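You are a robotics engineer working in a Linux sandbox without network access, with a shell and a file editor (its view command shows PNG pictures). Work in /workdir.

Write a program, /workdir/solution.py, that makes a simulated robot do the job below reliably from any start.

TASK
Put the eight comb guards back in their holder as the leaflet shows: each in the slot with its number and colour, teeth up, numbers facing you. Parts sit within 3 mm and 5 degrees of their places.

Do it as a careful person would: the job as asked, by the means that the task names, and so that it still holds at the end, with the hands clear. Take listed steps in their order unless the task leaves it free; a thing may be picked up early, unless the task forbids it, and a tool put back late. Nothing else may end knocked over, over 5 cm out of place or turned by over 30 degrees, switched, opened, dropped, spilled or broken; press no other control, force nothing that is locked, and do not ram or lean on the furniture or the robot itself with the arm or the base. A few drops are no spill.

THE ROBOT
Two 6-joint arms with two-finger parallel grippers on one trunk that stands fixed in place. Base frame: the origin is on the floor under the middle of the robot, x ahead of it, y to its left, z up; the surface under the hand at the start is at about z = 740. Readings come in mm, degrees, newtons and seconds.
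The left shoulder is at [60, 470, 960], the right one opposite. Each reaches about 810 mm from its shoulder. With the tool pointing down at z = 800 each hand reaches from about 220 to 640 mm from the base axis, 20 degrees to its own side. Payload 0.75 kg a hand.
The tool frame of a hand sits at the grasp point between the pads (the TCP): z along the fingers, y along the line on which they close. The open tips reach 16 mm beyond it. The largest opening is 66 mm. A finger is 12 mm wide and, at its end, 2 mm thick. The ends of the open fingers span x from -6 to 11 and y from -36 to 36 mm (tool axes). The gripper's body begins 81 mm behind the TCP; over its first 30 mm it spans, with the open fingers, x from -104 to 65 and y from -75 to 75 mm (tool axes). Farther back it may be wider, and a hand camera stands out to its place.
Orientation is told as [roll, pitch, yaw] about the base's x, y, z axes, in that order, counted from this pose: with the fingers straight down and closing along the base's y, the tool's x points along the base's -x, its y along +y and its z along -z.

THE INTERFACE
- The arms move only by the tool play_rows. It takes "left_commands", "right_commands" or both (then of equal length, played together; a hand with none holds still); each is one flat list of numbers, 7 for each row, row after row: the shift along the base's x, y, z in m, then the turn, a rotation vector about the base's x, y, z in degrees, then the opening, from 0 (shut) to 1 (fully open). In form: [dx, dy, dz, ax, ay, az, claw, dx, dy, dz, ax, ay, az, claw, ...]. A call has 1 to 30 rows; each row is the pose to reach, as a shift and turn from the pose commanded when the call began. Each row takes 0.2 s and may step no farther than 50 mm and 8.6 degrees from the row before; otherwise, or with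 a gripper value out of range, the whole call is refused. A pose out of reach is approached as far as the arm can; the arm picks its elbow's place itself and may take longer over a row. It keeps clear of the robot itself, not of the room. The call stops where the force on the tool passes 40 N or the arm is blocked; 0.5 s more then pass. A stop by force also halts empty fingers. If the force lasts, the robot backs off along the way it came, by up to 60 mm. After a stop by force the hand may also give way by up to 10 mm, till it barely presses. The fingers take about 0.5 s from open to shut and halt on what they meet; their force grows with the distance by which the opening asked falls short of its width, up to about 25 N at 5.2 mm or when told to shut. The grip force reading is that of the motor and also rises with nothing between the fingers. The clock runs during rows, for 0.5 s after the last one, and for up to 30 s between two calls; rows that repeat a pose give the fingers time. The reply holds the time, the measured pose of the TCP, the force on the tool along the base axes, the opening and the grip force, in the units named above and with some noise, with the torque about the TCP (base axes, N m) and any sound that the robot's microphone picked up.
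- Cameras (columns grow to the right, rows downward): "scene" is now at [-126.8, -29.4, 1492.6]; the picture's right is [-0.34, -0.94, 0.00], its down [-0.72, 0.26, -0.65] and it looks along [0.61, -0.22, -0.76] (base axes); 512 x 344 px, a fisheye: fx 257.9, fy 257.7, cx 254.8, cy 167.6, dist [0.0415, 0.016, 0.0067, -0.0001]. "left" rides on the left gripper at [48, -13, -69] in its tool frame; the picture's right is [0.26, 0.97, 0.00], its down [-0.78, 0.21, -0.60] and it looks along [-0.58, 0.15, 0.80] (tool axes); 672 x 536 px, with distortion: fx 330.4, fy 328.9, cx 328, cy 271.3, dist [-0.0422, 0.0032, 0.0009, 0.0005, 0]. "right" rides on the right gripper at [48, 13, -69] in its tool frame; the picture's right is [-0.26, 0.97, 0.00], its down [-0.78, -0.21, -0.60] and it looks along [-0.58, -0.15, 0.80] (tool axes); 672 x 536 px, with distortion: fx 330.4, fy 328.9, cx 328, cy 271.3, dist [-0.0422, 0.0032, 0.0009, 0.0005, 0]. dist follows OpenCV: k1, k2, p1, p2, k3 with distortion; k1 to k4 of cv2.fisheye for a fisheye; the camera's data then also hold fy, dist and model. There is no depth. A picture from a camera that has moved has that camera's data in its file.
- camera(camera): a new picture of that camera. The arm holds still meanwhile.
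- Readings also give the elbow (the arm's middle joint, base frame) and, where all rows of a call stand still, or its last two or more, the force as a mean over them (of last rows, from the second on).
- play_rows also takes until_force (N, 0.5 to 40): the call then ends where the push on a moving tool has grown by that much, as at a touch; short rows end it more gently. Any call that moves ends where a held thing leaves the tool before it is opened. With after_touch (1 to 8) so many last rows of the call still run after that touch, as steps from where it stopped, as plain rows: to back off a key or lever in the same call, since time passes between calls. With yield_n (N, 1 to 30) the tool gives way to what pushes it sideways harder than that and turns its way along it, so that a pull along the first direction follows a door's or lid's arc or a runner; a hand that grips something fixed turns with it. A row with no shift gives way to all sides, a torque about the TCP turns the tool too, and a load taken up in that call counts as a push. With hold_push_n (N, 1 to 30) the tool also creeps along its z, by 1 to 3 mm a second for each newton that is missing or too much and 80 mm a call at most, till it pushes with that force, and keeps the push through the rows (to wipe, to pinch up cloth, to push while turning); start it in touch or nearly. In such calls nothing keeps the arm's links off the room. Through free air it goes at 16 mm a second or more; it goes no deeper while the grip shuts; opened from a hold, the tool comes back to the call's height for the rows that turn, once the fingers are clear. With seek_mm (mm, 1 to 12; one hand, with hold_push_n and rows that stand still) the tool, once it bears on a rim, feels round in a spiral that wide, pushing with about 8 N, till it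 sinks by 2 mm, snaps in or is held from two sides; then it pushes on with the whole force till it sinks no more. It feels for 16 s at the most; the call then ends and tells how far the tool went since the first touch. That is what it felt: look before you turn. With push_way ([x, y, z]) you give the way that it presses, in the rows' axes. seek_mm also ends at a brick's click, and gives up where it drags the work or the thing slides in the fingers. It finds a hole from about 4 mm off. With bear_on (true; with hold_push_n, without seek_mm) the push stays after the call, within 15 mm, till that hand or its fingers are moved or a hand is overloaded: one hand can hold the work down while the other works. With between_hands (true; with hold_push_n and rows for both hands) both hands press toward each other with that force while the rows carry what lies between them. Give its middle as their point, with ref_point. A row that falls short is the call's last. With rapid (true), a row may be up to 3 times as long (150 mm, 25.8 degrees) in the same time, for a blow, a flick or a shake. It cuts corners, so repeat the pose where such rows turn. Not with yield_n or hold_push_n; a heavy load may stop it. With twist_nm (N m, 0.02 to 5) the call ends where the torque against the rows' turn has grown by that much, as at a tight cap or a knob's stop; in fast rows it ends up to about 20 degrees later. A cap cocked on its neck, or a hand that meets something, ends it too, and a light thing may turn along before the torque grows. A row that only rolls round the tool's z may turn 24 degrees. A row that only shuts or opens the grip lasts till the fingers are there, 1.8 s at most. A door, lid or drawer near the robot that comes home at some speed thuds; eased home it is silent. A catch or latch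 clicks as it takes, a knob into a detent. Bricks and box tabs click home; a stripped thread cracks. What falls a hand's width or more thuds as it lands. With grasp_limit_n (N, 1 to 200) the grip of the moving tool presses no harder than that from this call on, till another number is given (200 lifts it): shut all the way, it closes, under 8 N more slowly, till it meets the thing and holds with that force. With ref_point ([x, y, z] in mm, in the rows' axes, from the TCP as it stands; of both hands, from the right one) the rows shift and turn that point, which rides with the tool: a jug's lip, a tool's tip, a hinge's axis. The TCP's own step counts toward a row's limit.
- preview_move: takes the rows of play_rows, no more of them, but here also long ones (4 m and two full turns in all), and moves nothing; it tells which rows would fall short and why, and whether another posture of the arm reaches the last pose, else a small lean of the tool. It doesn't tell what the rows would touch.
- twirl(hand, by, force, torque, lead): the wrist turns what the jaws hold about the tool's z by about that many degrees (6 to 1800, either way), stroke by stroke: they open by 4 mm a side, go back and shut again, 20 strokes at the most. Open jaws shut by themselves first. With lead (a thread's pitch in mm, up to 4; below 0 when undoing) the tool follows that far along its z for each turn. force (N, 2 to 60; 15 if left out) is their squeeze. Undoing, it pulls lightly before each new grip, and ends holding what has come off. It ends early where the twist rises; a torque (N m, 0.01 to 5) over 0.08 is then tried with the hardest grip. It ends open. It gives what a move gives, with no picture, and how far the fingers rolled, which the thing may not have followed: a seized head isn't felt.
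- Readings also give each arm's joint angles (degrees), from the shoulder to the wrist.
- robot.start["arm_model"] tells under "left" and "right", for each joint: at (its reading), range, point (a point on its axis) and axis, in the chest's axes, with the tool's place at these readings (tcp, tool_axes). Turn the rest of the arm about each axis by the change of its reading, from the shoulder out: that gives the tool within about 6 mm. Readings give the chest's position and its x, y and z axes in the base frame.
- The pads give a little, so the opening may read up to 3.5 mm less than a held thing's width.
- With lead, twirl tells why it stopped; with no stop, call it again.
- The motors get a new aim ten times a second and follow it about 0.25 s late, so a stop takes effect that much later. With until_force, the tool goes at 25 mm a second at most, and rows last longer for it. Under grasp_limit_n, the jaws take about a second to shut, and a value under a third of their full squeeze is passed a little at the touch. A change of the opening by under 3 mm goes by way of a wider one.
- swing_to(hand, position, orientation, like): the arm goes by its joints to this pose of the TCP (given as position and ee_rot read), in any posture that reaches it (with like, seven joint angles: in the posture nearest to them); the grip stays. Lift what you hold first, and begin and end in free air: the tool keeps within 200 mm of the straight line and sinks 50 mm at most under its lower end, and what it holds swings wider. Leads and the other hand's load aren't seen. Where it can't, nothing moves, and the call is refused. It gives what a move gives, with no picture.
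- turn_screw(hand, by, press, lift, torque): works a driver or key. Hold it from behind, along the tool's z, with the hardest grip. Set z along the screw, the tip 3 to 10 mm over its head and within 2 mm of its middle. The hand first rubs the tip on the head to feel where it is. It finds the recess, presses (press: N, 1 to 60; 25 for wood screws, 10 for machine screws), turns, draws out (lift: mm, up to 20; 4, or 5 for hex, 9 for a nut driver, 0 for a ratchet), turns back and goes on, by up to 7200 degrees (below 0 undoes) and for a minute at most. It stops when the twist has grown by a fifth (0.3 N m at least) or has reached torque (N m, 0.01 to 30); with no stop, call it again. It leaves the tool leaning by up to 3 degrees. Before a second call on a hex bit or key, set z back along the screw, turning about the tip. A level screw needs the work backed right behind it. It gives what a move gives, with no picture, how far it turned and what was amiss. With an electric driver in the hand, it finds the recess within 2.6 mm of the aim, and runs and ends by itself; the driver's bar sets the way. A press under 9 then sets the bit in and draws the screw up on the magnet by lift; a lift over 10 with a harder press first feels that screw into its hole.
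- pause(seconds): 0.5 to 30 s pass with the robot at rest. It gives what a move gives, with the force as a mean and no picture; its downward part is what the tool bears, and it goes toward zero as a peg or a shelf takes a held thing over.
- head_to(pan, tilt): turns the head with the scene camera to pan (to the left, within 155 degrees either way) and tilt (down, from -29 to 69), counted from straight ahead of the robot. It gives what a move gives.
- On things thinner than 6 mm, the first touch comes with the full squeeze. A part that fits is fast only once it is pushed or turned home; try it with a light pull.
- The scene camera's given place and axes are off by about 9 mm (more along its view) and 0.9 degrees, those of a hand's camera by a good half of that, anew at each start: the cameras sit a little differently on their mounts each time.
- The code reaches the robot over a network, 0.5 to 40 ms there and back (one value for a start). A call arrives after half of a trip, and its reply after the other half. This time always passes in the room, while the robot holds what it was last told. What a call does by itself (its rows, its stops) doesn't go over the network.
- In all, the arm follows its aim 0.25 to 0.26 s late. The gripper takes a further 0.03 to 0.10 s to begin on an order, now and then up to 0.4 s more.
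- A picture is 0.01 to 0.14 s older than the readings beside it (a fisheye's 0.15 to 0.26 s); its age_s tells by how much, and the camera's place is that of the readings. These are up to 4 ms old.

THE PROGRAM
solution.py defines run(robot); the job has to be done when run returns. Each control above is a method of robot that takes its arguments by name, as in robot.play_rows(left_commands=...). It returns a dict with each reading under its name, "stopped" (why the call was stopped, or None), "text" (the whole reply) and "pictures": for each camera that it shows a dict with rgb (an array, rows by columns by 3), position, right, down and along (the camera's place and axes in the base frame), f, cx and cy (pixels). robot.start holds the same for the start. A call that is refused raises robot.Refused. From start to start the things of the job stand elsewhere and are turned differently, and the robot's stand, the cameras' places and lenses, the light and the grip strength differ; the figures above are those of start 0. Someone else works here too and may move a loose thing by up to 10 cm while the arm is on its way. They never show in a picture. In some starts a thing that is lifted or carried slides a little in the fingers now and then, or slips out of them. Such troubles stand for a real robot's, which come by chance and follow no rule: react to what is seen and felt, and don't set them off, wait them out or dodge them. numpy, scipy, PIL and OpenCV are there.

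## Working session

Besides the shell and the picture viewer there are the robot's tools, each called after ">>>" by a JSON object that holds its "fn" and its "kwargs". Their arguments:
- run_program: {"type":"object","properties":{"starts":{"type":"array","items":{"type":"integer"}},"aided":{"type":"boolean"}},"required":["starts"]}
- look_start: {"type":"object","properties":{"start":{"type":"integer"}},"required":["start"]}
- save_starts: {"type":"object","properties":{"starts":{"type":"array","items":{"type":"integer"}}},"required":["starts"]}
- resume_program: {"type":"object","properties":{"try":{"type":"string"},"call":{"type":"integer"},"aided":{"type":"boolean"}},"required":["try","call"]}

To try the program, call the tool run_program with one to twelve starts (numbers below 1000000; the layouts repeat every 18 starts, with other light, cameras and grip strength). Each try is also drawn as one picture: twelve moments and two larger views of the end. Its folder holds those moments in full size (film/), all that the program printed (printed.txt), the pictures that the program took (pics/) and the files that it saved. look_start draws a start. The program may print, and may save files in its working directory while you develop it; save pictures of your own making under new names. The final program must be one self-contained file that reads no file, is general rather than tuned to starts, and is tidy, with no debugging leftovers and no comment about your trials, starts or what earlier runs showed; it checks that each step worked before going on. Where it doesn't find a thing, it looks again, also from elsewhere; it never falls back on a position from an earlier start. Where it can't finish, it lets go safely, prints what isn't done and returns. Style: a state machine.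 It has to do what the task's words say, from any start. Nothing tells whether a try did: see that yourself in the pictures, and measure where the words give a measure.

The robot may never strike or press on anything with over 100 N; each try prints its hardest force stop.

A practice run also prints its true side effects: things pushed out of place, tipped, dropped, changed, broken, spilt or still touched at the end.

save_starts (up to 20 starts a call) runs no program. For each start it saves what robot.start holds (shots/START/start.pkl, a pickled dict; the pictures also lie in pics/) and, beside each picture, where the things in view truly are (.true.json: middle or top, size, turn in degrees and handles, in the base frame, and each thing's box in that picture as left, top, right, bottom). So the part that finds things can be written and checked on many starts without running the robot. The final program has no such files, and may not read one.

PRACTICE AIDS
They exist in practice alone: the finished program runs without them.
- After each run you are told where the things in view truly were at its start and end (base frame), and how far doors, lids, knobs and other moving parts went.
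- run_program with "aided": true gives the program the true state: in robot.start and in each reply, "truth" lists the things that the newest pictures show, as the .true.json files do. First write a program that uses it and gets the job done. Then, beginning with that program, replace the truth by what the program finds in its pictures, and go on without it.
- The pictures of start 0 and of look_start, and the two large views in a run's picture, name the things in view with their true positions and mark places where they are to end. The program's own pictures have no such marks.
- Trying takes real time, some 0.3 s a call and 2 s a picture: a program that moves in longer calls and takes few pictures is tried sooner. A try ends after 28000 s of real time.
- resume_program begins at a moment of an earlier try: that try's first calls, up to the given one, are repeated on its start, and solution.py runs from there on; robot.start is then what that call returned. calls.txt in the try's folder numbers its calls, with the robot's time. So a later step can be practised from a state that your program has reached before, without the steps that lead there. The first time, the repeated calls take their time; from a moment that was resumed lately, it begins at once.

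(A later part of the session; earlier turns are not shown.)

```bash
cd /workdir && cat src/g_plan.py
```

```text
# ---------------------------------------------------------------- planning

PINCH = np.array([3.0, 0, 13])
WIDE, SNUG, NARROW = 62, 50, 43
HOVER, LIFT, ELBOW_ROOM = 55.0, 22.0, 5.0
REGRASP, BLOCKED, NEVER = 1.0, 3.0, 1000.0
SPOTS = on_table(*(values.ravel() for values in np.meshgrid(
    np.arange(260, 430, 50), np.arange(-400, 401, 80), np.arange(0, 360, 20))))


@dataclass
class Grasp:
    """The tool's pose in the guard's frame, the opening on the way in and when shut, and what speaks against it."""
    hold: np.ndarray
    opening: int
    width: float
    flaw: float = 0.0


@dataclass
class Move:
    """Take a guard with this arm and grasp to the target, which is its slot or a spot on the table."""
    number: int
    arm: Arm
    grasp: Grasp
    target: np.ndarray
    to_slot: bool
    cost: float


def leans(side):
    """Poses within the play of a slot, leaning more and more toward the arm to spare it some reach."""
    angles = np.array([0.0, 2, 4, 6])
    axes = about(Z, -side * angles / 4) @ about(X, -side * angles)
    return pose(axes, np.radians(angles)[:, None] * (0, -6 * side, FOOT[1]))


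@lru_cache(None)
def grasps(number):
    """Ways to pinch a guard: across its width, or across its thickness near one end."""
    top, teeth = height_of(number), guard_solids(number)[1]
    thickness, width = 2 * FOOT[:2]

    def back_at(z):
        return next(x for x in np.arange(25, 0, -0.25) if teeth.distance(np.array([x, 0, z])) <= 0)

    # Each kind is the turns of the hand, the point pinched, the opening, the width pinched and its flaw.
    around, slanting = np.r_[np.arange(-180, 180, 10), 55, 65], np.arange(25, 71, 2.5)
    points = [(38, -1, 0), (30, 0, 0.05), (19, 0, 0.15)] + [(45, -1, 0.15)] * (top > 58)
    kinds = [(about(Y, -around), (x, 0, z), WIDE, width, flaw + 0.25 * ramp(top - z, 24, 12)) for z, x, flaw in points]
    for way, x in ((1, -2), (-1, min(back_at(top - 9.5) - 4, 4))):
        for skew in (0, -8, 8):
            axes = about(Z, skew) @ about(Y, -way * slanting)
            kinds.append((axes, (x, 0, top - 9.5), WIDE, width, 0.4 + abs(skew) / 10))
        for z in (14, 23):
            kinds.append((about(Y, -way * around[around > 20]), (-4.5 * way, 0, z), WIDE, width, 0.3))
        kinds.append((about(X, around) @ about(Z, 90), (0, -14 * way, 14), NARROW, thickness, 0.5))
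        for z in (36, top - 12):
            axes = about(X, way * slanting) @ about(Z, 90)
            kinds.append((axes, (back_at(z + 6) / 2 - 3, -14 * way, z), NARROW, back_at(z + 6) + 6, 1.0))
    found, guard = [], [(solid, np.eye(4)) for solid in guard_solids(number)]
    for axes, point, opening, shut, flaw in kinds:
        holds = pose(np.r_[axes @ DOWN, axes @ DOWN @ about(Z, 180)], point) @ shift(-PINCH)
        fits = ((hand_bodies(1, opening).clearance(holds, guard) > 5)
                & (hand_bodies(1, shut).clearance(holds, guard) > -1.7))
        found += [Grasp(hold, opening, shut, flaw) for hold in holds[fits]]
        found += [Grasp(hold, SNUG, shut, flaw + 1) for hold in holds[fits] if opening == WIDE and flaw < 0.5]
    return found


def holds_of(some):
    return np.array([grasp.hold for grasp in some]).reshape(-1, 4, 4)


def stations(tools):
    """Where the hand is while it grips at these poses, before it goes in and when it has lifted."""
    return np.stack([tools, tools @ shift(-HOVER * Z), shift(LIFT * Z) @ tools])


class Planner:
    """Chooses moves by their cost; a loose guard in the way counts as one more thing to move."""

    def __init__(self, room, arms):
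        self.room, self.arms = room, arms
        self.shunned = []

    def effort(self, arm, number, tools, opening, blocked=BLOCKED, rough=False, lowest=3.5):
        """The cost of gripping or letting go of a guard with the hand at these poses."""
        cost = np.full(tools.shape[:-2], NEVER)
        able = tools[..., 2, 2] < -0.05
        able[able] = leeway(joints_for(arm.side, tools[able])) > (10 if rough else -20)
        way = stations(tools[able])
        joints = joints_for(arm.side, way) if rough else arm.aim(way)
        margin = np.where(np.abs(joints - joints[0]).max((0, 2)) < 50, leeway(joints).min(0), -1)
        kept = margin > (10 if rough else 0)
        able[able] = kept
        way, hand = way[:2, kept], hand_bodies(arm.side, opening)
        least, plenty = (0.5, 6) if opening == SNUG else (2.5, 12)
        seated = self.room.guard_parts(self.room.seated - {number})
        fixed = hand.clearance(way, self.room.furniture()[1:] + self.room.holder_parts() + seated, plenty).min(0)
        table = hand.clearance(way[0], self.room.furniture()[:1], 16)
        total = (0.8 * ramp(margin[kept], 22, 0) ** 2 + ramp(fixed, plenty, 0) ** 2 + 0.6 * ramp(table, 16, 0) ** 2
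                 + NEVER * ((fixed < least) | (table < lowest)))
        for other in self.room.loose - {number} if blocked else ():
            clear = hand.clearance(way, self.room.guard_parts([other]), 20).min(0)
            total += np.where(clear < ELBOW_ROOM, blocked, ramp(clear, 20, 0))
        for other, tool in self.shunned:
            apart = length(way[0, :, :3, 3] - tool[:3, 3]) + length(way[0, :, :3, :3] - tool[:3, :3]).max(1) * 100
            total += 1.2 * ramp(apart, 50, 10) * (other is arm)
        cost[able] = total
        return cost

    def picking(self, arm, number, blocked=BLOCKED):
        """The cost of each grasp of a guard where it is."""
        every = grasps(number)
        cost, openings = np.array([grasp.flaw for grasp in every]), np.array([grasp.opening for grasp in every])
        for opening in (WIDE, SNUG, NARROW):
            tools = self.room.guards[number] @ holds_of(every)[openings == opening]
            cost[openings == opening] += self.effort(arm, number, tools, opening, blocked)
        return cost

    def inserting(self, arm, number, some, blocked=BLOCKED):
        """The cost of putting a guard into its slot with each lean and grasp; the camera has to see the slot."""
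        holds = holds_of(some)
        across = np.array([grasp.opening != NARROW for grasp in some])
        suited = across & (holds[:, 2, 0] < -0.4) & (holds[:, 0, 2] > 0.4)
        cost = np.full((4, len(some)), NEVER)
        tools = self.room.slot(number) @ leans(arm.side)[:, None] @ holds[suited]
        cost[:, suited] = self.effort(arm, number, tools, SNUG, blocked) + 0.12 * np.arange(4)[:, None]
        return cost

    def free_spots(self, number, rest):
        spots = SPOTS[[self.room.has_room_at(spot[:3, 3]) for spot in SPOTS]] @ rest
        others = self.room.things(without=[number])
        return spots[Bodies(guard_solids(number)).clearance(spots, others, 35) >= 35]

    def remaining(self, number, spots):
        """For each spot where a guard may stand, the cost of getting it from there into its slot."""
        every, options = grasps(number), []
        flaws = np.array([grasp.flaw for grasp in every])
        for arm in self.arms:
            direct = self.inserting(arm, number, every).min(0) + flaws
            useful = (flaws == flaws.min()) | (direct < min(direct.min() + 0.6, NEVER))
            tools = spots @ holds_of(every)[useful, None]
            options.append((self.effort(arm, number, tools, WIDE, rough=True), direct[useful]))
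        left = np.full(len(spots), NEVER)
        for _ in range(2):
            left = np.min([(there + np.minimum(direct, (there + left).min(1) + REGRASP)[:, None]).min(0)
                           for there, direct in options], 0)
        return left

    def standing_up(self, number, places, spots, left):
        """For each place where a guard may lie, the cost of standing it on a spot, with what is left from there."""
        costs = [np.full(len(places), NEVER)]
        for arm, opening in product(self.arms, (WIDE, NARROW)):
            some = [grasp for grasp in grasps(number) if grasp.opening == opening
                    and max(grasp.hold[2, 2], (places[:1] @ grasp.hold)[:, 2, 2].sum()) < -0.45]
            holds, flaws = holds_of(some)[:, None], np.array([grasp.flaw for grasp in some])
            onward = (self.effort(arm, number, spots @ holds, opening, rough=True) + left).min(1, initial=NEVER) + flaws
            costs += list(self.effort(arm, number, places @ holds, opening, rough=True) + onward[:, None])
        return np.min(costs, 0)

    def out_of_the_way(self, number, spots, move):
        """The cost of leaving a guard at each spot while others go into the holder, first by this move."""
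        x, y, _ = carry(inverse(self.room.holder), spots[:, :3, 3]).T
        cost = 2 * BLOCKED * ((x > -220) & (np.abs(y) < 230)) + 0.8 * (np.abs(y) < 170)
        for other in self.room.loose - {number}:
            cost = cost + ramp(length(spots[:, :2, 3] - middle_of(self.room.guards[other])[:2]), 170, 60)
        hands = [(solid, place @ move.grasp.hold @ shift(-back * Z)) for solid in hand_solids(move.arm.side, WIDE)
                 for place in (self.room.guards[move.number], move.target) for back in (0, HOVER)]
        return cost + 2 * BLOCKED * (Bodies(guard_solids(number)).clearance(spots, hands, 20) < 20)

    def to_slot(self, number, arm, some, costs, blocked=BLOCKED):
        """The cheapest move straight into the slot with one of these grasps, whose costs so far are given."""
        total = costs + self.inserting(arm, number, some, blocked)
        lean, best = np.unravel_index(total.argmin(), total.shape)
        return Move(number, arm, some[best], self.room.slot(number) @ leans(arm.side)[lean], True, total.min())

    def to_spot(self, number, options, waiting, spots, left):
        """The cheapest move to one of the spots by one of the options, which are (cost, arm, grasp)."""
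        left = left + 0.0003 * length(spots[:, :3, 3] - self.room.guards[number][:3, 3])
        if waiting is not None:
            left = left.clip(0, 20) + self.out_of_the_way(number, spots, waiting)
        best = Move(number, None, None, None, False, NEVER)
        for cost, arm, grasp in sorted(options, key=lambda option: option[0]):
            hopeful = np.flatnonzero(cost + left < best.cost)
            tools = spots[hopeful] @ grasp.hold
            total = cost + left[hopeful] + self.effort(arm, number, tools, grasp.opening, NEVER, rough=True)
            if total.min(initial=NEVER) < best.cost:
                best = Move(number, arm, grasp, spots[hopeful[total.argmin()]], False, total.min())
        return best

    def to_table(self, number, options, waiting):
        """The cheapest move that leaves a guard on the table: upright, or else lying so that it can be stood up."""
        upright, *lying = rests(number)
        spots = self.free_spots(number, upright)
        left = self.remaining(number, spots) + REGRASP
        best = self.to_spot(number, options, waiting, spots, left)
        for rest in lying:
            if any(best.cost > cost + left.min(initial=NEVER) + 3 * REGRASP for cost, _, _ in options):
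                places = self.free_spots(number, rest)[::5]
                onward = self.standing_up(number, places, spots[::5], left[::5]) + REGRASP
                best = min(best, self.to_spot(number, options, waiting, places, onward), key=lambda move: move.cost)
        return best

    def put_away(self, move, waiting):
        """The cheapest move that leaves the guard of this move, which is in the hand, on the table."""
        return self.to_table(move.number, [(0, move.arm, move.grasp)], waiting)

    def move_for(self, number, waiting):
        """The cheapest move of this guard: toward its slot, or out of the way of a waiting move."""
        every = grasps(number)
        costs = [self.picking(arm, number) for arm in self.arms]
        moves = [self.to_slot(number, arm, every, cost) for arm, cost in zip(self.arms, costs) if waiting is None]
        if all(move.cost > np.min(costs) + REGRASP for move in moves):
            moves.append(self.to_table(number, [(cost, arm, grasp) for arm, some in zip(self.arms, costs)
                                                for cost, grasp in zip(some, every) if cost < NEVER], waiting))
        return min(moves, key=lambda move: move.cost)

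    def move_held(self, move, waiting):
        """The move to go on with, now that it is known how the guard sits in the hand."""
        number, arm, grasp = move.number, move.arm, move.grasp
        if move.to_slot:
            best = self.to_slot(number, arm, [grasp], 0, NEVER)
        else:
            cost = self.effort(arm, number, (move.target @ grasp.hold)[None], grasp.opening, NEVER, lowest=0)[0]
            best = replace(move, cost=cost if cost < 1.2 else NEVER)
        return best if best.cost < NEVER else self.put_away(move, waiting)

    def in_the_way(self, move):
        """The loose guards that the hand would touch in this move."""
        hand = hand_bodies(move.arm.side, move.grasp.opening)
        way = stations(np.stack([self.room.guards[move.number], move.target]) @ move.grasp.hold)[:2]
        return [other for other in sorted(self.room.loose - {move.number}, key=LEAFLET_ORDER.index)
                if hand.clearance(way, self.room.guard_parts([other]), ELBOW_ROOM).min() < ELBOW_ROOM]

    def shut_in(self, move):
        """The loose guards that would be hard to get at once this move has filled its slot."""
        def least_cost(planner, other):
            return min(planner.picking(arm, other, blocked=0).min() for arm in self.arms)

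        room = self.room
        filled = replace(room, guards={**room.guards, move.number: move.target}, seated=room.seated | {move.number})
        return [other for other in room.loose - {move.number}
                if length(room.guards[other][:3, 3] - move.target[:3, 3]) < 280
                and least_cost(Planner(filled, self.arms), other) > least_cost(self, other) + 0.7]

    def next_move(self, number, waiting=None, chain=()):
        """The next move toward getting this guard into its slot, and the move that it clears the way for."""
        move = self.move_for(number, waiting)
        if move.cost >= NEVER:
            return None, None
        first = self.in_the_way(move) + (self.shut_in(move) if move.to_slot else [])
        for other in first:
            if other not in chain and len(chain) < 3:
                found = self.next_move(other, move, chain + (number,))
                if found[0] is not None:
                    return found
        return (None, None) if self.in_the_way(move) else (move, waiting)
```

```bash
cd /workdir && export OMP_NUM_THREADS=1 OPENBLAS_NUM_THREADS=1 && cat src/*.py > solution.py && python tmp/lint.py; python -m py_compile solution.py && wc -l solution.py && grep -n -i "open(\|pickle\|truth\|trial\|debug\|start [0-9]\|import " solution.py; grep -c "print(" solution.py; md5sum solution.py
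```

```text
once: []
attr never read: set()
lines 2018 over 120: 0
2018 solution.py
8:from dataclasses import dataclass, field, replace
9:from functools import cached_property, lru_cache
10:from itertools import product
12:import cv2
13:import numpy as np
14:from scipy.optimize import least_squares
15:from scipy.spatial import ConvexHull
16:from scipy.spatial.distance import cdist
17:from scipy.spatial.transform import Rotation
4
65c36d358b35922afedddf12e64ec77e  solution.py
```

>>> {"fn": "run_program", "kwargs": {"starts": [5004,5005,5006,5007,5008,5009,5010,5011,5012,5013,5014,5015]}}

```text
start 5004: the program ran to its end; ended at 898 s after 427 calls; force stops 0; side effects: none; picture: runs/030_start5004/film.png
truly, at the start (base frame, mm): yellow comb guard middle [574.0, -305.0, 766.0], turned -16.0 degrees; teal comb guard middle [456.0, 78.0, 767.0], turned 6.0 degrees; pink comb guard middle [314.0, -321.0, 768.0], turned -149.0 degrees; green comb guard middle [582.0, 391.0, 769.0], turned 17.0 degrees; orange comb guard middle [620.0, 301.0, 770.0], turned -90.0 degrees; blue comb guard middle [488.0, -177.0, 771.0], turned -101.0 degrees; red comb guard middle [455.0, 407.0, 772.0], turned 67.0 degrees; white comb guard middle [385.0, 53.0, 773.0], turned -36.0 degrees; comb guard leaflet middle [768.0, 72.0, 873.0], turned -95.0 degrees
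truly, at the end (base frame, mm): yellow comb guard middle [522.0, 120.0, 780.0], turned -90.0 degrees; teal comb guard middle [522.0, 60.0, 781.0], turned -90.0 degrees; pink comb guard middle [522.0, 0.0, 782.0], turned -90.0 degrees; green comb guard middle [524.0, -60.0, 783.0], turned -90.0 degrees; orange comb guard middle [590.0, 120.0, 804.0], turned -90.0 degrees; blue comb guard middle [592.0, 60.0, 805.0], turned -90.0 degrees; red comb guard middle [593.0, 0.0, 806.0], turned -90.0 degrees; white comb guard middle [595.0, -60.0, 807.0], turned -89.0 degrees
All eight guards are in the holder.

start 5005: the program ran to its end; ended at 949 s after 446 calls; force stops 0; side effects: none; picture: runs/030_start5005/film.png
truly, at the start (base frame, mm): yellow comb guard middle [373.0, -71.0, 766.0], turned -57.0 degrees; teal comb guard middle [423.0, 54.0, 767.0], turned 57.0 degrees; pink comb guard middle [548.0, -338.0, 768.0], turned 120.0 degrees; green comb guard middle [628.0, 266.0, 769.0], turned -56.0 degrees; orange comb guard middle [728.0, 285.0, 770.0], turned -123.0 degrees; blue comb guard middle [417.0, 154.0, 771.0], turned -75.0 degrees; red comb guard middle [293.0, 113.0, 772.0], turned -154.0 degrees; white comb guard middle [509.0, -188.0, 773.0], turned 88.0 degrees
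truly, at the end (base frame, mm): yellow comb guard middle [522.0, 120.0, 780.0], turned -90.0 degrees; teal comb guard middle [522.0, 60.0, 781.0], turned -90.0 degrees; pink comb guard middle [522.0, 0.0, 782.0], turned -90.0 degrees; green comb guard middle [523.0, -60.0, 783.0], turned -90.0 degrees; orange comb guard middle [590.0, 120.0, 804.0], turned -90.0 degrees; blue comb guard middle [592.0, 60.0, 805.0], turned -90.0 degrees; red comb guard middle [593.0, 0.0, 806.0], turned -91.0 degrees; white comb guard middle [595.0, -60.0, 807.0], turned -90.0 degrees
All eight guards are in the holder.

start 5006: the program ran to its end; ended at 902 s after 429 calls; force stops 0; side effects: none; picture: runs/030_start5006/film.png
truly, at the start (base frame, mm): yellow comb guard middle [468.0, -245.0, 766.0], turned 106.0 degrees; teal comb guard middle [426.0, 15.0, 767.0], turned -156.0 degrees; pink comb guard middle [700.0, -266.0, 768.0], turned -5.0 degrees; green comb guard middle [599.0, 288.0, 769.0], turned 65.0 degrees; orange comb guard middle [450.0, 340.0, 770.0], turned 106.0 degrees; blue comb guard middle [346.0, -193.0, 771.0], turned 108.0 degrees; red comb guard middle [401.0, 136.0, 772.0], turned -33.0 degrees; white comb guard middle [362.0, -397.0, 773.0], turned 88.0 degrees
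truly, at the end (base frame, mm): yellow comb guard middle [522.0, 120.0, 780.0], turned -90.0 degrees; teal comb guard middle [522.0, 60.0, 781.0], turned -90.0 degrees; pink comb guard middle [522.0, 0.0, 782.0], turned -90.0 degrees; green comb guard middle [523.0, -60.0, 783.0], turned -90.0 degrees; orange comb guard middle [590.0, 120.0, 804.0], turned -90.0 degrees; blue comb guard middle [591.0, 60.0, 805.0], turned -90.0 degrees; red comb guard middle [593.0, 0.0, 806.0], turned -90.0 degrees; white comb guard middle [595.0, -60.0, 807.0], turned -90.0 degrees
All eight guards are in the holder.

start 5007: the program ran to its end; ended at 849 s after 382 calls; force stops 0; side effects: none; picture: runs/030_start5007/film.png
truly, at the start (base frame, mm): yellow comb guard middle [556.0, -159.0, 766.0], turned 80.0 degrees; teal comb guard middle [270.0, 197.0, 767.0], turned 104.0 degrees; pink comb guard middle [359.0, -94.0, 768.0], turned 52.0 degrees; green comb guard middle [412.0, 68.0, 769.0], turned 165.0 degrees; orange comb guard middle [497.0, 329.0, 770.0], turned 142.0 degrees; blue comb guard middle [656.0, -158.0, 771.0], turned 97.0 degrees; red comb guard middle [430.0, -43.0, 772.0], turned 151.0 degrees; white comb guard middle [416.0, -258.0, 773.0], turned -172.0 degrees; comb guard leaflet middle [792.0, 120.0, 873.0], turned -88.0 degrees
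truly, at the end (base frame, mm): yellow comb guard middle [522.0, 120.0, 780.0], turned -90.0 degrees; teal comb guard middle [522.0, 60.0, 781.0], turned -90.0 degrees; pink comb guard middle [522.0, 0.0, 782.0], turned -90.0 degrees; green comb guard middle [523.0, -60.0, 783.0], turned -90.0 degrees; orange comb guard middle [590.0, 120.0, 804.0], turned -90.0 degrees; blue comb guard middle [591.0, 60.0, 805.0], turned -90.0 degrees; red comb guard middle [593.0, 0.0, 806.0], turned -90.0 degrees; white comb guard middle [595.0, -60.0, 807.0], turned -89.0 degrees
All eight guards are in the holder.

start 5008: the program ran to its end; ended at 876 s after 403 calls; force stops 0; side effects: none; picture: runs/030_start5008/film.png
truly, at the start (base frame, mm): yellow comb guard middle [463.0, -299.0, 766.0], turned 144.0 degrees; teal comb guard middle [384.0, -147.0, 767.0], turned 40.0 degrees; pink comb guard middle [434.0, 38.0, 768.0], turned 27.0 degrees; green comb guard middle [587.0, 138.0, 769.0], turned -89.0 degrees; orange comb guard middle [440.0, 169.0, 770.0], turned 34.0 degrees; blue comb guard middle [541.0, -482.0, 771.0], turned 124.0 degrees; red comb guard middle [449.0, 102.0, 772.0], turned 149.0 degrees; white comb guard middle [492.0, -353.0, 773.0], turned 168.0 degrees
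truly, at the end (base frame, mm): yellow comb guard middle [522.0, 20.0, 780.0], turned -89.0 degrees; teal comb guard middle [522.0, -40.0, 781.0], turned -90.0 degrees; pink comb guard middle [522.0, -100.0, 782.0], turned -90.0 degrees; green comb guard middle [523.0, -160.0, 783.0], turned -90.0 degrees; orange comb guard middle [590.0, 20.0, 804.0], turned -90.0 degrees; blue comb guard middle [592.0, -40.0, 805.0], turned -90.0 degrees; red comb guard middle [593.0, -100.0, 806.0], turned -89.0 degrees; white comb guard middle [594.0, -160.0, 807.0], turned -90.0 degrees
All eight guards are in the holder.

start 5009: the program ran to its end; ended at 843 s after 385 calls; force stops 0; side effects: none; picture: runs/030_start5009/film.png
truly, at the start (base frame, mm): yellow comb guard middle [298.0, -195.0, 766.0], turned -140.0 degrees; teal comb guard middle [416.0, -12.0, 767.0], turned -137.0 degrees; pink comb guard middle [430.0, -276.0, 768.0], turned 157.0 degrees; green comb guard middle [640.0, 218.0, 769.0], turned -7.0 degrees; orange comb guard middle [557.0, 284.0, 770.0], turned -22.0 degrees; blue comb guard middle [651.0, 51.0, 771.0], turned -104.0 degrees; red comb guard middle [436.0, 163.0, 772.0], turned -110.0 degrees; white comb guard middle [420.0, -205.0, 773.0], turned 106.0 degrees
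truly, at the end (base frame, mm): yellow comb guard middle [522.0, 120.0, 780.0], turned -90.0 degrees; teal comb guard middle [522.0, 60.0, 781.0], turned -90.0 degrees; pink comb guard middle [522.0, 0.0, 782.0], turned -90.0 degrees; green comb guard middle [523.0, -60.0, 783.0], turned -90.0 degrees; orange comb guard middle [590.0, 120.0, 804.0], turned -90.0 degrees; blue comb guard middle [591.0, 60.0, 805.0], turned -90.0 degrees; red comb guard middle [593.0, 0.0, 806.0], turned -90.0 degrees; white comb guard middle [595.0, -60.0, 807.0], turned -89.0 degrees
All eight guards are in the holder.

start 5010: the program ran to its end; ended at 855 s after 402 calls; force stops 0; side effects: none; picture: runs/030_start5010/film.png
truly, at the start (base frame, mm): yellow comb guard middle [597.0, -159.0, 766.0], turned -172.0 degrees; teal comb guard middle [645.0, 367.0, 767.0], turned 158.0 degrees; pink comb guard middle [316.0, -2.0, 768.0], turned -74.0 degrees; green comb guard middle [343.0, 118.0, 769.0], turned 57.0 degrees; orange comb guard middle [519.0, 358.0, 770.0], turned 27.0 degrees; blue comb guard middle [644.0, -59.0, 771.0], turned 50.0 degrees; red comb guard middle [424.0, -46.0, 772.0], turned -74.0 degrees; white comb guard middle [396.0, -294.0, 773.0], turned -161.0 degrees
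truly, at the end (base frame, mm): yellow comb guard middle [522.0, 120.0, 780.0], turned -90.0 degrees; teal comb guard middle [522.0, 60.0, 781.0], turned -90.0 degrees; pink comb guard middle [522.0, 0.0, 782.0], turned -90.0 degrees; green comb guard middle [523.0, -60.0, 783.0], turned -90.0 degrees; orange comb guard middle [590.0, 121.0, 804.0], turned -90.0 degrees; blue comb guard middle [592.0, 60.0, 805.0], turned -90.0 degrees; red comb guard middle [593.0, 0.0, 806.0], turned -90.0 degrees; white comb guard middle [595.0, -60.0, 807.0], turned -90.0 degrees
All eight guards are in the holder.

start 5011: the program ran to its end; ended at 974 s after 453 calls; force stops 0; side effects: none; picture: runs/030_start5011/film.png
truly, at the start (base frame, mm): yellow comb guard middle [411.0, -308.0, 766.0], turned 84.0 degrees; teal comb guard middle [445.0, 48.0, 767.0], turned 73.0 degrees; pink comb guard middle [443.0, -132.0, 768.0], turned 24.0 degrees; green comb guard middle [457.0, 289.0, 769.0], turned 137.0 degrees; orange comb guard middle [587.0, 310.0, 770.0], turned -85.0 degrees; blue comb guard middle [628.0, 45.0, 771.0], turned -92.0 degrees; red comb guard middle [294.0, 51.0, 772.0], turned -94.0 degrees; white comb guard middle [417.0, -34.0, 773.0], turned 180.0 degrees
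truly, at the end (base frame, mm): yellow comb guard middle [522.0, 120.0, 780.0], turned -90.0 degrees; teal comb guard middle [522.0, 60.0, 781.0], turned -90.0 degrees; pink comb guard middle [522.0, 0.0, 782.0], turned -90.0 degrees; green comb guard middle [523.0, -60.0, 783.0], turned -90.0 degrees; orange comb guard middle [590.0, 120.0, 804.0], turned -90.0 degrees; blue comb guard middle [592.0, 60.0, 805.0], turned -90.0 degrees; red comb guard middle [593.0, 0.0, 806.0], turned -90.0 degrees; white comb guard middle [595.0, -60.0, 807.0], turned -90.0 degrees
All eight guards are in the holder.

start 5012: the program ran to its end; ended at 1000 s after 451 calls; force stops 0; side effects: none; picture: runs/030_start5012/film.png
truly, at the start (base frame, mm): yellow comb guard middle [431.0, -212.0, 766.0], turned -153.0 degrees; teal comb guard middle [608.0, 94.0, 767.0], turned 144.0 degrees; pink comb guard middle [447.0, -95.0, 768.0], turned -105.0 degrees; green comb guard middle [530.0, 170.0, 769.0], turned 144.0 degrees; orange comb guard middle [630.0, -89.0, 770.0], turned -104.0 degrees; blue comb guard middle [333.0, -506.0, 771.0], turned 87.0 degrees; red comb guard middle [339.0, 69.0, 772.0], turned 135.0 degrees; white comb guard middle [614.0, -393.0, 773.0], turned 32.0 degrees
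truly, at the end (base frame, mm): yellow comb guard middle [522.0, -80.0, 780.0], turned -90.0 degrees; teal comb guard middle [522.0, -140.0, 781.0], turned -90.0 degrees; pink comb guard middle [522.0, -200.0, 782.0], turned -90.0 degrees; green comb guard middle [523.0, -260.0, 783.0], turned -90.0 degrees; orange comb guard middle [590.0, -80.0, 804.0], turned -90.0 degrees; blue comb guard middle [592.0, -140.0, 805.0], turned -90.0 degrees; red comb guard middle [593.0, -200.0, 806.0], turned -90.0 degrees; white comb guard middle [595.0, -260.0, 807.0], turned -90.0 degrees; clear heater lid middle [550.0, 635.0, 794.0], turned -87.0 degrees
All eight guards are in the holder.

start 5013: the program ran to its end; ended at 851 s after 414 calls; force stops 0; side effects: none; picture: runs/030_start5013/film.png
truly, at the start (base frame, mm): yellow comb guard middle [583.0, -390.0, 766.0], turned 83.0 degrees; teal comb guard middle [407.0, 70.0, 767.0], turned -76.0 degrees; pink comb guard middle [561.0, -298.0, 768.0], turned -151.0 degrees; green comb guard middle [289.0, 187.0, 769.0], turned 51.0 degrees; orange comb guard middle [666.0, 216.0, 770.0], turned 80.0 degrees; blue comb guard middle [417.0, -78.0, 771.0], turned -91.0 degrees; red comb guard middle [483.0, 209.0, 772.0], turned -126.0 degrees; white comb guard middle [485.0, -348.0, 773.0], turned 171.0 degrees
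truly, at the end (base frame, mm): yellow comb guard middle [522.0, 70.0, 780.0], turned -90.0 degrees; teal comb guard middle [522.0, 10.0, 781.0], turned -90.0 degrees; pink comb guard middle [522.0, -50.0, 782.0], turned -90.0 degrees; green comb guard middle [523.0, -110.0, 783.0], turned -90.0 degrees; orange comb guard middle [590.0, 70.0, 804.0], turned -90.0 degrees; blue comb guard middle [592.0, 10.0, 805.0], turned -89.0 degrees; red comb guard middle [593.0, -50.0, 806.0], turned -89.0 degrees; white comb guard middle [595.0, -110.0, 807.0], turned -89.0 degrees
All eight guards are in the holder.

start 5014: the program ran to its end; ended at 1052 s after 474 calls; force stops 0; side effects: none; picture: runs/030_start5014/film.png
truly, at the start (base frame, mm): yellow comb guard middle [502.0, -280.0, 766.0], turned -92.0 degrees; teal comb guard middle [666.0, 268.0, 767.0], turned 138.0 degrees; pink comb guard middle [427.0, -408.0, 768.0], turned -81.0 degrees; green comb guard middle [657.0, 146.0, 769.0], turned -102.0 degrees; orange comb guard middle [321.0, 108.0, 770.0], turned 168.0 degrees; blue comb guard middle [531.0, -384.0, 771.0], turned -178.0 degrees; red comb guard middle [400.0, -18.0, 772.0], turned 156.0 degrees; white comb guard middle [531.0, -199.0, 773.0], turned 133.0 degrees
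truly, at the end (base frame, mm): yellow comb guard middle [572.0, 70.0, 780.0], turned -90.0 degrees; teal comb guard middle [572.0, 11.0, 781.0], turned -90.0 degrees; pink comb guard middle [572.0, -50.0, 782.0], turned -90.0 degrees; green comb guard middle [573.0, -110.0, 783.0], turned -90.0 degrees; orange comb guard middle [640.0, 71.0, 804.0], turned -90.0 degrees; blue comb guard middle [642.0, 10.0, 805.0], turned -90.0 degrees; red comb guard middle [643.0, -50.0, 806.0], turned -90.0 degrees; white comb guard middle [645.0, -110.0, 807.0], turned -90.0 degrees
All eight guards are in the holder.

start 5015: the program ran to its end; ended at 908 s after 410 calls; force stops 0; side effects: none; picture: runs/030_start5015/film.png
truly, at the start (base frame, mm): yellow comb guard middle [563.0, -170.0, 766.0], turned 53.0 degrees; teal comb guard middle [337.0, 31.0, 767.0], turned 100.0 degrees; pink comb guard middle [505.0, -258.0, 768.0], turned -71.0 degrees; green comb guard middle [435.0, 170.0, 769.0], turned -77.0 degrees; orange comb guard middle [420.0, 372.0, 770.0], turned -125.0 degrees; blue comb guard middle [457.0, -358.0, 771.0], turned 112.0 degrees; red comb guard middle [632.0, 74.0, 772.0], turned -100.0 degrees; white comb guard middle [459.0, -179.0, 773.0], turned 64.0 degrees
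truly, at the end (base frame, mm): yellow comb guard middle [522.0, 120.0, 780.0], turned -90.0 degrees; teal comb guard middle [522.0, 60.0, 781.0], turned -90.0 degrees; pink comb guard middle [522.0, 0.0, 782.0], turned -90.0 degrees; green comb guard middle [523.0, -60.0, 783.0], turned -90.0 degrees; orange comb guard middle [589.0, 121.0, 804.0], turned -90.0 degrees; blue comb guard middle [591.0, 60.0, 805.0], turned -90.0 degrees; red comb guard middle [593.0, 0.0, 806.0], turned -90.0 degrees; white comb guard middle [595.0, -60.0, 807.0], turned -90.0 degrees
All eight guards are in the holder.
```

View /workdir/runs/030_start5014/film.png

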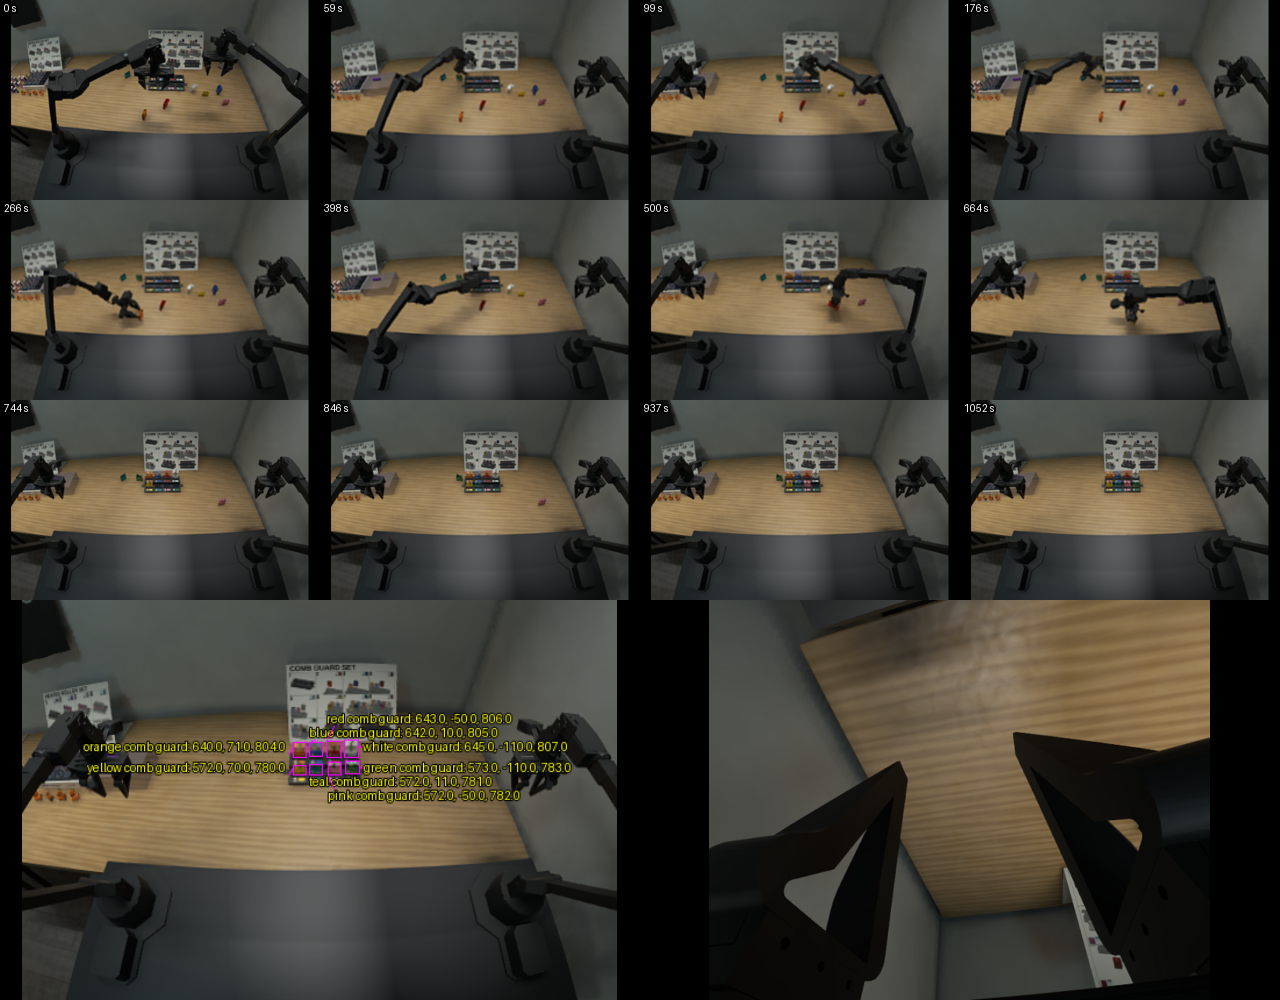

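>>> {"fn": "run_program", "kwargs": {"starts": [5016,5017,5018,5019,5020,5021]}}

```text
start 5016: the program ran to its end; ended at 929 s after 430 calls; force stops 0; side effects: none; picture: runs/031_start5016/film.png
truly, at the start (base frame, mm): yellow comb guard middle [452.0, -345.0, 766.0], turned 69.0 degrees; teal comb guard middle [655.0, 50.0, 767.0], turned 65.0 degrees; pink comb guard middle [399.0, 61.0, 768.0], turned 95.0 degrees; green comb guard middle [407.0, 248.0, 769.0], turned -101.0 degrees; orange comb guard middle [428.0, 414.0, 770.0], turned 120.0 degrees; blue comb guard middle [581.0, -163.0, 771.0], turned 70.0 degrees; red comb guard middle [345.0, 126.0, 772.0], turned -43.0 degrees; white comb guard middle [345.0, 5.0, 773.0], turned 39.0 degrees
truly, at the end (base frame, mm): yellow comb guard middle [522.0, 120.0, 780.0], turned -90.0 degrees; teal comb guard middle [522.0, 60.0, 781.0], turned -90.0 degrees; pink comb guard middle [522.0, 0.0, 782.0], turned -90.0 degrees; green comb guard middle [523.0, -60.0, 783.0], turned -90.0 degrees; orange comb guard middle [590.0, 120.0, 804.0], turned -90.0 degrees; blue comb guard middle [592.0, 60.0, 805.0], turned -90.0 degrees; red comb guard middle [593.0, 0.0, 806.0], turned -89.0 degrees; white comb guard middle [595.0, -60.0, 807.0], turned -90.0 degrees
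All eight guards are in the holder.

start 5017: the program ran to its end; ended at 847 s after 411 calls; force stops 0; side effects: none; picture: runs/031_start5017/film.png
truly, at the start (base frame, mm): yellow comb guard middle [533.0, -333.0, 766.0], turned -178.0 degrees; teal comb guard middle [626.0, 202.0, 767.0], turned -135.0 degrees; pink comb guard middle [432.0, -57.0, 768.0], turned 128.0 degrees; green comb guard middle [375.0, 39.0, 769.0], turned -40.0 degrees; orange comb guard middle [541.0, 396.0, 770.0], turned 85.0 degrees; blue comb guard middle [644.0, 79.0, 771.0], turned -177.0 degrees; red comb guard middle [320.0, 312.0, 772.0], turned -3.0 degrees; white comb guard middle [277.0, -172.0, 773.0], turned 116.0 degrees
truly, at the end (base frame, mm): yellow comb guard middle [522.0, 120.0, 780.0], turned -90.0 degrees; teal comb guard middle [522.0, 60.0, 781.0], turned -90.0 degrees; pink comb guard middle [522.0, 0.0, 782.0], turned -91.0 degrees; green comb guard middle [523.0, -60.0, 783.0], turned -90.0 degrees; orange comb guard middle [590.0, 120.0, 804.0], turned -90.0 degrees; blue comb guard middle [591.0, 60.0, 805.0], turned -90.0 degrees; red comb guard middle [593.0, 0.0, 806.0], turned -90.0 degrees; white comb guard middle [595.0, -60.0, 807.0], turned -90.0 degrees
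All eight guards are in the holder.

start 5018: the program ran to its end; ended at 915 s after 418 calls; force stops 0; side effects: none; picture: runs/031_start5018/film.png
truly, at the start (base frame, mm): yellow comb guard middle [461.0, -230.0, 766.0], turned 31.0 degrees; teal comb guard middle [682.0, 360.0, 767.0], turned -90.0 degrees; pink comb guard middle [622.0, -333.0, 768.0], turned -177.0 degrees; green comb guard middle [373.0, 373.0, 769.0], turned 171.0 degrees; orange comb guard middle [645.0, 237.0, 770.0], turned 55.0 degrees; blue comb guard middle [340.0, 42.0, 771.0], turned 62.0 degrees; red comb guard middle [339.0, 159.0, 772.0], turned -166.0 degrees; white comb guard middle [380.0, -212.0, 773.0], turned 154.0 degrees
truly, at the end (base frame, mm): yellow comb guard middle [522.0, 120.0, 780.0], turned -90.0 degrees; teal comb guard middle [522.0, 60.0, 781.0], turned -90.0 degrees; pink comb guard middle [522.0, 0.0, 782.0], turned -90.0 degrees; green comb guard middle [523.0, -60.0, 783.0], turned -90.0 degrees; orange comb guard middle [590.0, 120.0, 804.0], turned -90.0 degrees; blue comb guard middle [591.0, 60.0, 805.0], turned -90.0 degrees; red comb guard middle [593.0, 0.0, 806.0], turned -90.0 degrees; white comb guard middle [595.0, -60.0, 807.0], turned -90.0 degrees
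All eight guards are in the holder.

start 5019: the program ran to its end; ended at 872 s after 417 calls; force stops 0; side effects: none; picture: runs/031_start5019/film.png
truly, at the start (base frame, mm): yellow comb guard middle [406.0, -120.0, 766.0], turned -78.0 degrees; teal comb guard middle [517.0, 312.0, 767.0], turned 68.0 degrees; pink comb guard middle [510.0, -170.0, 768.0], turned -130.0 degrees; green comb guard middle [522.0, 429.0, 769.0], turned 53.0 degrees; orange comb guard middle [385.0, 53.0, 770.0], turned 119.0 degrees; blue comb guard middle [414.0, -191.0, 771.0], turned -28.0 degrees; red comb guard middle [419.0, -16.0, 772.0], turned 74.0 degrees; white comb guard middle [455.0, -387.0, 773.0], turned 164.0 degrees; comb guard leaflet middle [766.0, 128.0, 873.0], turned -88.0 degrees
truly, at the end (base frame, mm): yellow comb guard middle [522.0, 120.0, 780.0], turned -90.0 degrees; teal comb guard middle [522.0, 60.0, 781.0], turned -90.0 degrees; pink comb guard middle [522.0, 0.0, 782.0], turned -90.0 degrees; green comb guard middle [523.0, -60.0, 783.0], turned -90.0 degrees; orange comb guard middle [590.0, 120.0, 804.0], turned -90.0 degrees; blue comb guard middle [591.0, 60.0, 805.0], turned -90.0 degrees; red comb guard middle [593.0, 0.0, 806.0], turned -90.0 degrees; white comb guard middle [595.0, -60.0, 807.0], turned -90.0 degrees
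All eight guards are in the holder.

start 5020: the program ran to its end; ended at 998 s after 456 calls; force stops 0; side effects: none; picture: runs/031_start5020/film.png
truly, at the start (base frame, mm): yellow comb guard middle [538.0, -291.0, 766.0], turned -37.0 degrees; teal comb guard middle [583.0, 500.0, 767.0], turned 84.0 degrees; pink comb guard middle [412.0, -221.0, 768.0], turned -103.0 degrees; green comb guard middle [586.0, 368.0, 769.0], turned -145.0 degrees; orange comb guard middle [389.0, 336.0, 770.0], turned 157.0 degrees; blue comb guard middle [546.0, -125.0, 771.0], turned 16.0 degrees; red comb guard middle [348.0, 63.0, 772.0], turned 1.0 degrees; white comb guard middle [422.0, -149.0, 773.0], turned 148.0 degrees
truly, at the end (base frame, mm): yellow comb guard middle [522.0, 120.0, 780.0], turned -90.0 degrees; teal comb guard middle [522.0, 60.0, 781.0], turned -90.0 degrees; pink comb guard middle [522.0, 0.0, 782.0], turned -90.0 degrees; green comb guard middle [523.0, -60.0, 783.0], turned -90.0 degrees; orange comb guard middle [590.0, 120.0, 804.0], turned -90.0 degrees; blue comb guard middle [591.0, 60.0, 805.0], turned -90.0 degrees; red comb guard middle [594.0, 0.0, 806.0], turned -90.0 degrees; white comb guard middle [595.0, -60.0, 807.0], turned -90.0 degrees
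approach: the yellow guard isn't where it was
All eight guards are in the holder.

start 5021: the program ran to its end; ended at 839 s after 394 calls; force stops 0; side effects: none; picture: runs/031_start5021/film.png
truly, at the start (base frame, mm): yellow comb guard middle [543.0, -187.0, 766.0], turned -14.0 degrees; teal comb guard middle [379.0, -74.0, 767.0], turned -148.0 degrees; pink comb guard middle [462.0, -283.0, 768.0], turned -106.0 degrees; green comb guard middle [645.0, 193.0, 769.0], turned -153.0 degrees; orange comb guard middle [438.0, 37.0, 770.0], turned 75.0 degrees; blue comb guard middle [328.0, -13.0, 771.0], turned 123.0 degrees; red comb guard middle [686.0, 343.0, 772.0], turned -139.0 degrees; white comb guard middle [448.0, -103.0, 773.0], turned 89.0 degrees
truly, at the end (base frame, mm): yellow comb guard middle [521.0, 120.0, 780.0], turned -90.0 degrees; teal comb guard middle [522.0, 60.0, 781.0], turned -90.0 degrees; pink comb guard middle [522.0, 0.0, 782.0], turned -89.0 degrees; green comb guard middle [523.0, -59.0, 783.0], turned -90.0 degrees; orange comb guard middle [590.0, 120.0, 804.0], turned -90.0 degrees; blue comb guard middle [592.0, 60.0, 805.0], turned -90.0 degrees; red comb guard middle [594.0, 0.0, 806.0], turned -90.0 degrees; white comb guard middle [595.0, -60.0, 807.0], turned -90.0 degrees
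All eight guards are in the holder.
```

```bash
cd /workdir/runs/031_start5020 && cat printed.txt; wc -l calls.txt; ls pics | grep -c png; sed -n 1,3p calls.txt | cut -c1-200; grep -n "scene" calls.txt | cut -c1-90 | tr '\n' ';' | cut -c1-1800; echo; ls pics | grep png | tr '\n' ' ' | cut -c1-2800
```

```text
approach: the yellow guard isn't where it was
All eight guards are in the holder.
456 calls.txt
156
1 1.8 s swing_to
2 3.5 s swing_to
3 4.7 s head_to

000_left.png 000_right.png 000_scene.png 006_scene.png 010_left.png 012_left.png 015_left.png 018_left.png 022_left.png 027_left.png 031_left.png 034_left.png 037_left.png 045_right.png 047_right.png 052_right.png 056_right.png 059_right.png 061_right.png 064_right.png 066_right.png 070_right.png 076_scene.png 078_left.png 081_left.png 083_left.png 086_left.png 091_right.png 094_right.png 096_right.png 099_right.png 101_right.png 104_right.png 106_right.png 111_left.png 116_left.png 118_left.png 122_left.png 127_left.png 129_left.png 131_left.png 133_left.png 136_left.png 138_left.png 141_left.png 145_scene.png 148_right.png 150_right.png 155_right.png 158_right.png 160_right.png 166_right.png 170_scene.png 174_left.png 176_left.png 181_left.png 185_left.png 187_left.png 189_left.png 192_left.png 195_left.png 200_scene.png 204_right.png 206_right.png 210_right.png 215_right.png 217_right.png 219_right.png 221_right.png 224_right.png 230_scene.png 233_right.png 235_right.png 239_right.png 243_right.png 245_right.png 250_right.png 255_scene.png 259_right.png 261_right.png 265_right.png 267_right.png 269_right.png 272_right.png 274_right.png 276_right.png 278_right.png 281_right.png 286_scene.png 289_right.png 297_scene.png 299_right.png 301_right.png 306_right.png 308_right.png 312_right.png 315_right.png 317_right.png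 323_right.png 327_scene.png 330_left.png 332_left.png 336_left.png 339_left.png 341_left.png 343_left.png 345_left.png 347_left.png 351_left.png 355_scene.png 358_left.png 360_left.png 364_left.png 367_left.png 369_left.png 375_left.png 380_scene.png 384_left.png 386_left.png 390_left.png 395_left.png 397_left.png 399_left.png 401_left.png 403_left.png 406_left.png 411_scene.png 415_right.png 417_right.png 421_right.png 423_right.png 425_right.png 427_right.png 429_right.png 432_right.png 437_scene.png 441_left.png 443_left.png 447_left.png 450_left.png 452_left.png 454_left.png 459_left.png 464_scene.png 468_right.png 470_right.png 474_right.png 478_right.png 480_right.png 482_right.png 484_right.png 486_right.png 490_right.png 495_scene.png 497_left.png 499_left.png 
```

```bash
cd /workdir && python - <<'E'
import cv2,numpy as np
d='runs/031_start5020/pics/'
ims=[]
for n in ['101_right','104_right','289_right','299_right','301_right','499_left']:
    im=cv2.imread(d+n+'.png'); im=(255*(im/255.)**.7).astype(np.uint8); im=cv2.resize(im,(504,402),interpolation=cv2.INTER_AREA); cv2.putText(im,n,(5,22),0,.7,(0,255,0),2); ims.append(im)
cv2.imwrite('tmp/t0.png',np.vstack([np.hstack(ims[:3]),np.hstack(ims[3:])]))
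E
```

```text
(no output)
```

View /workdir/tmp/t0.png

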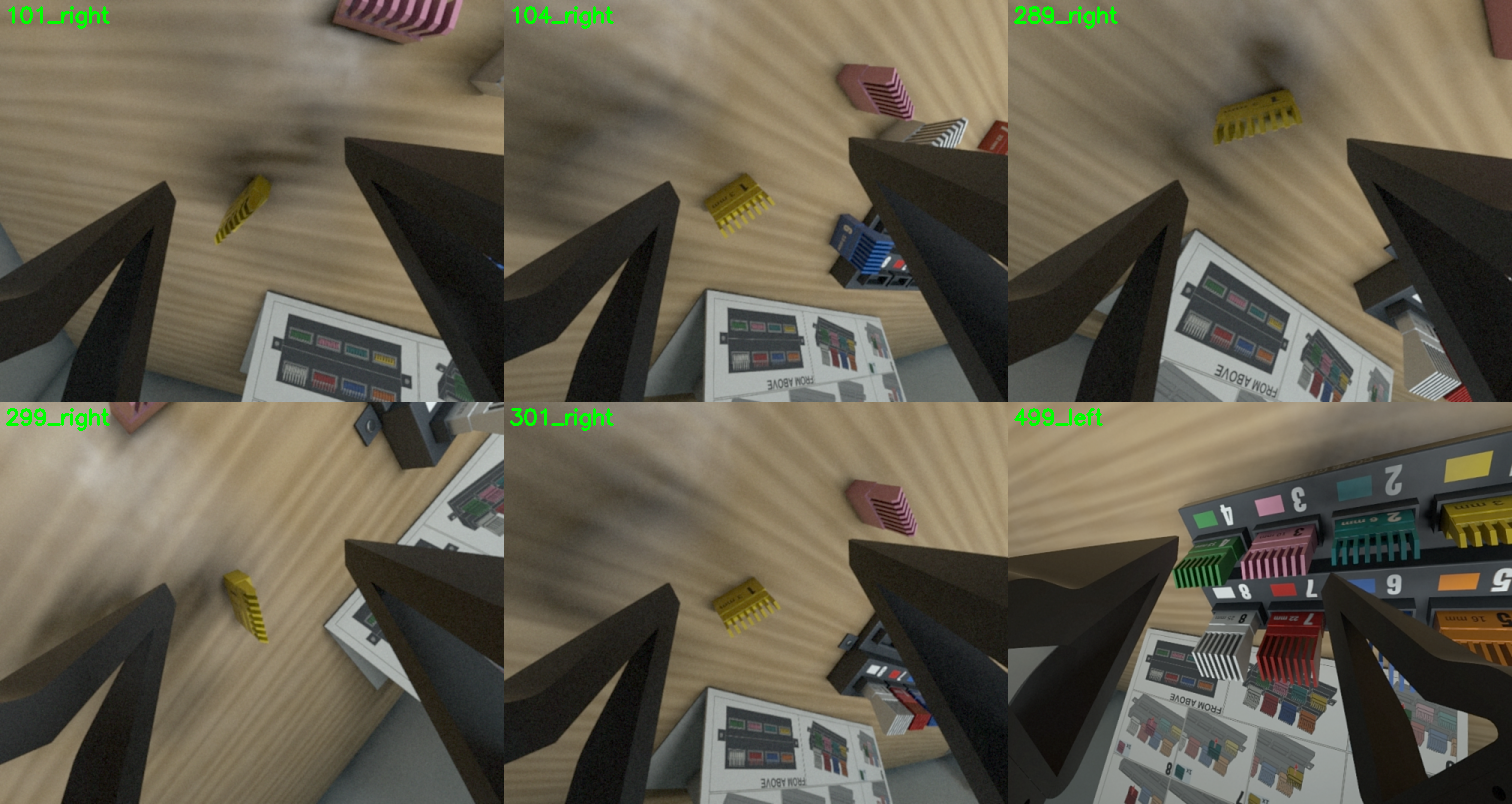

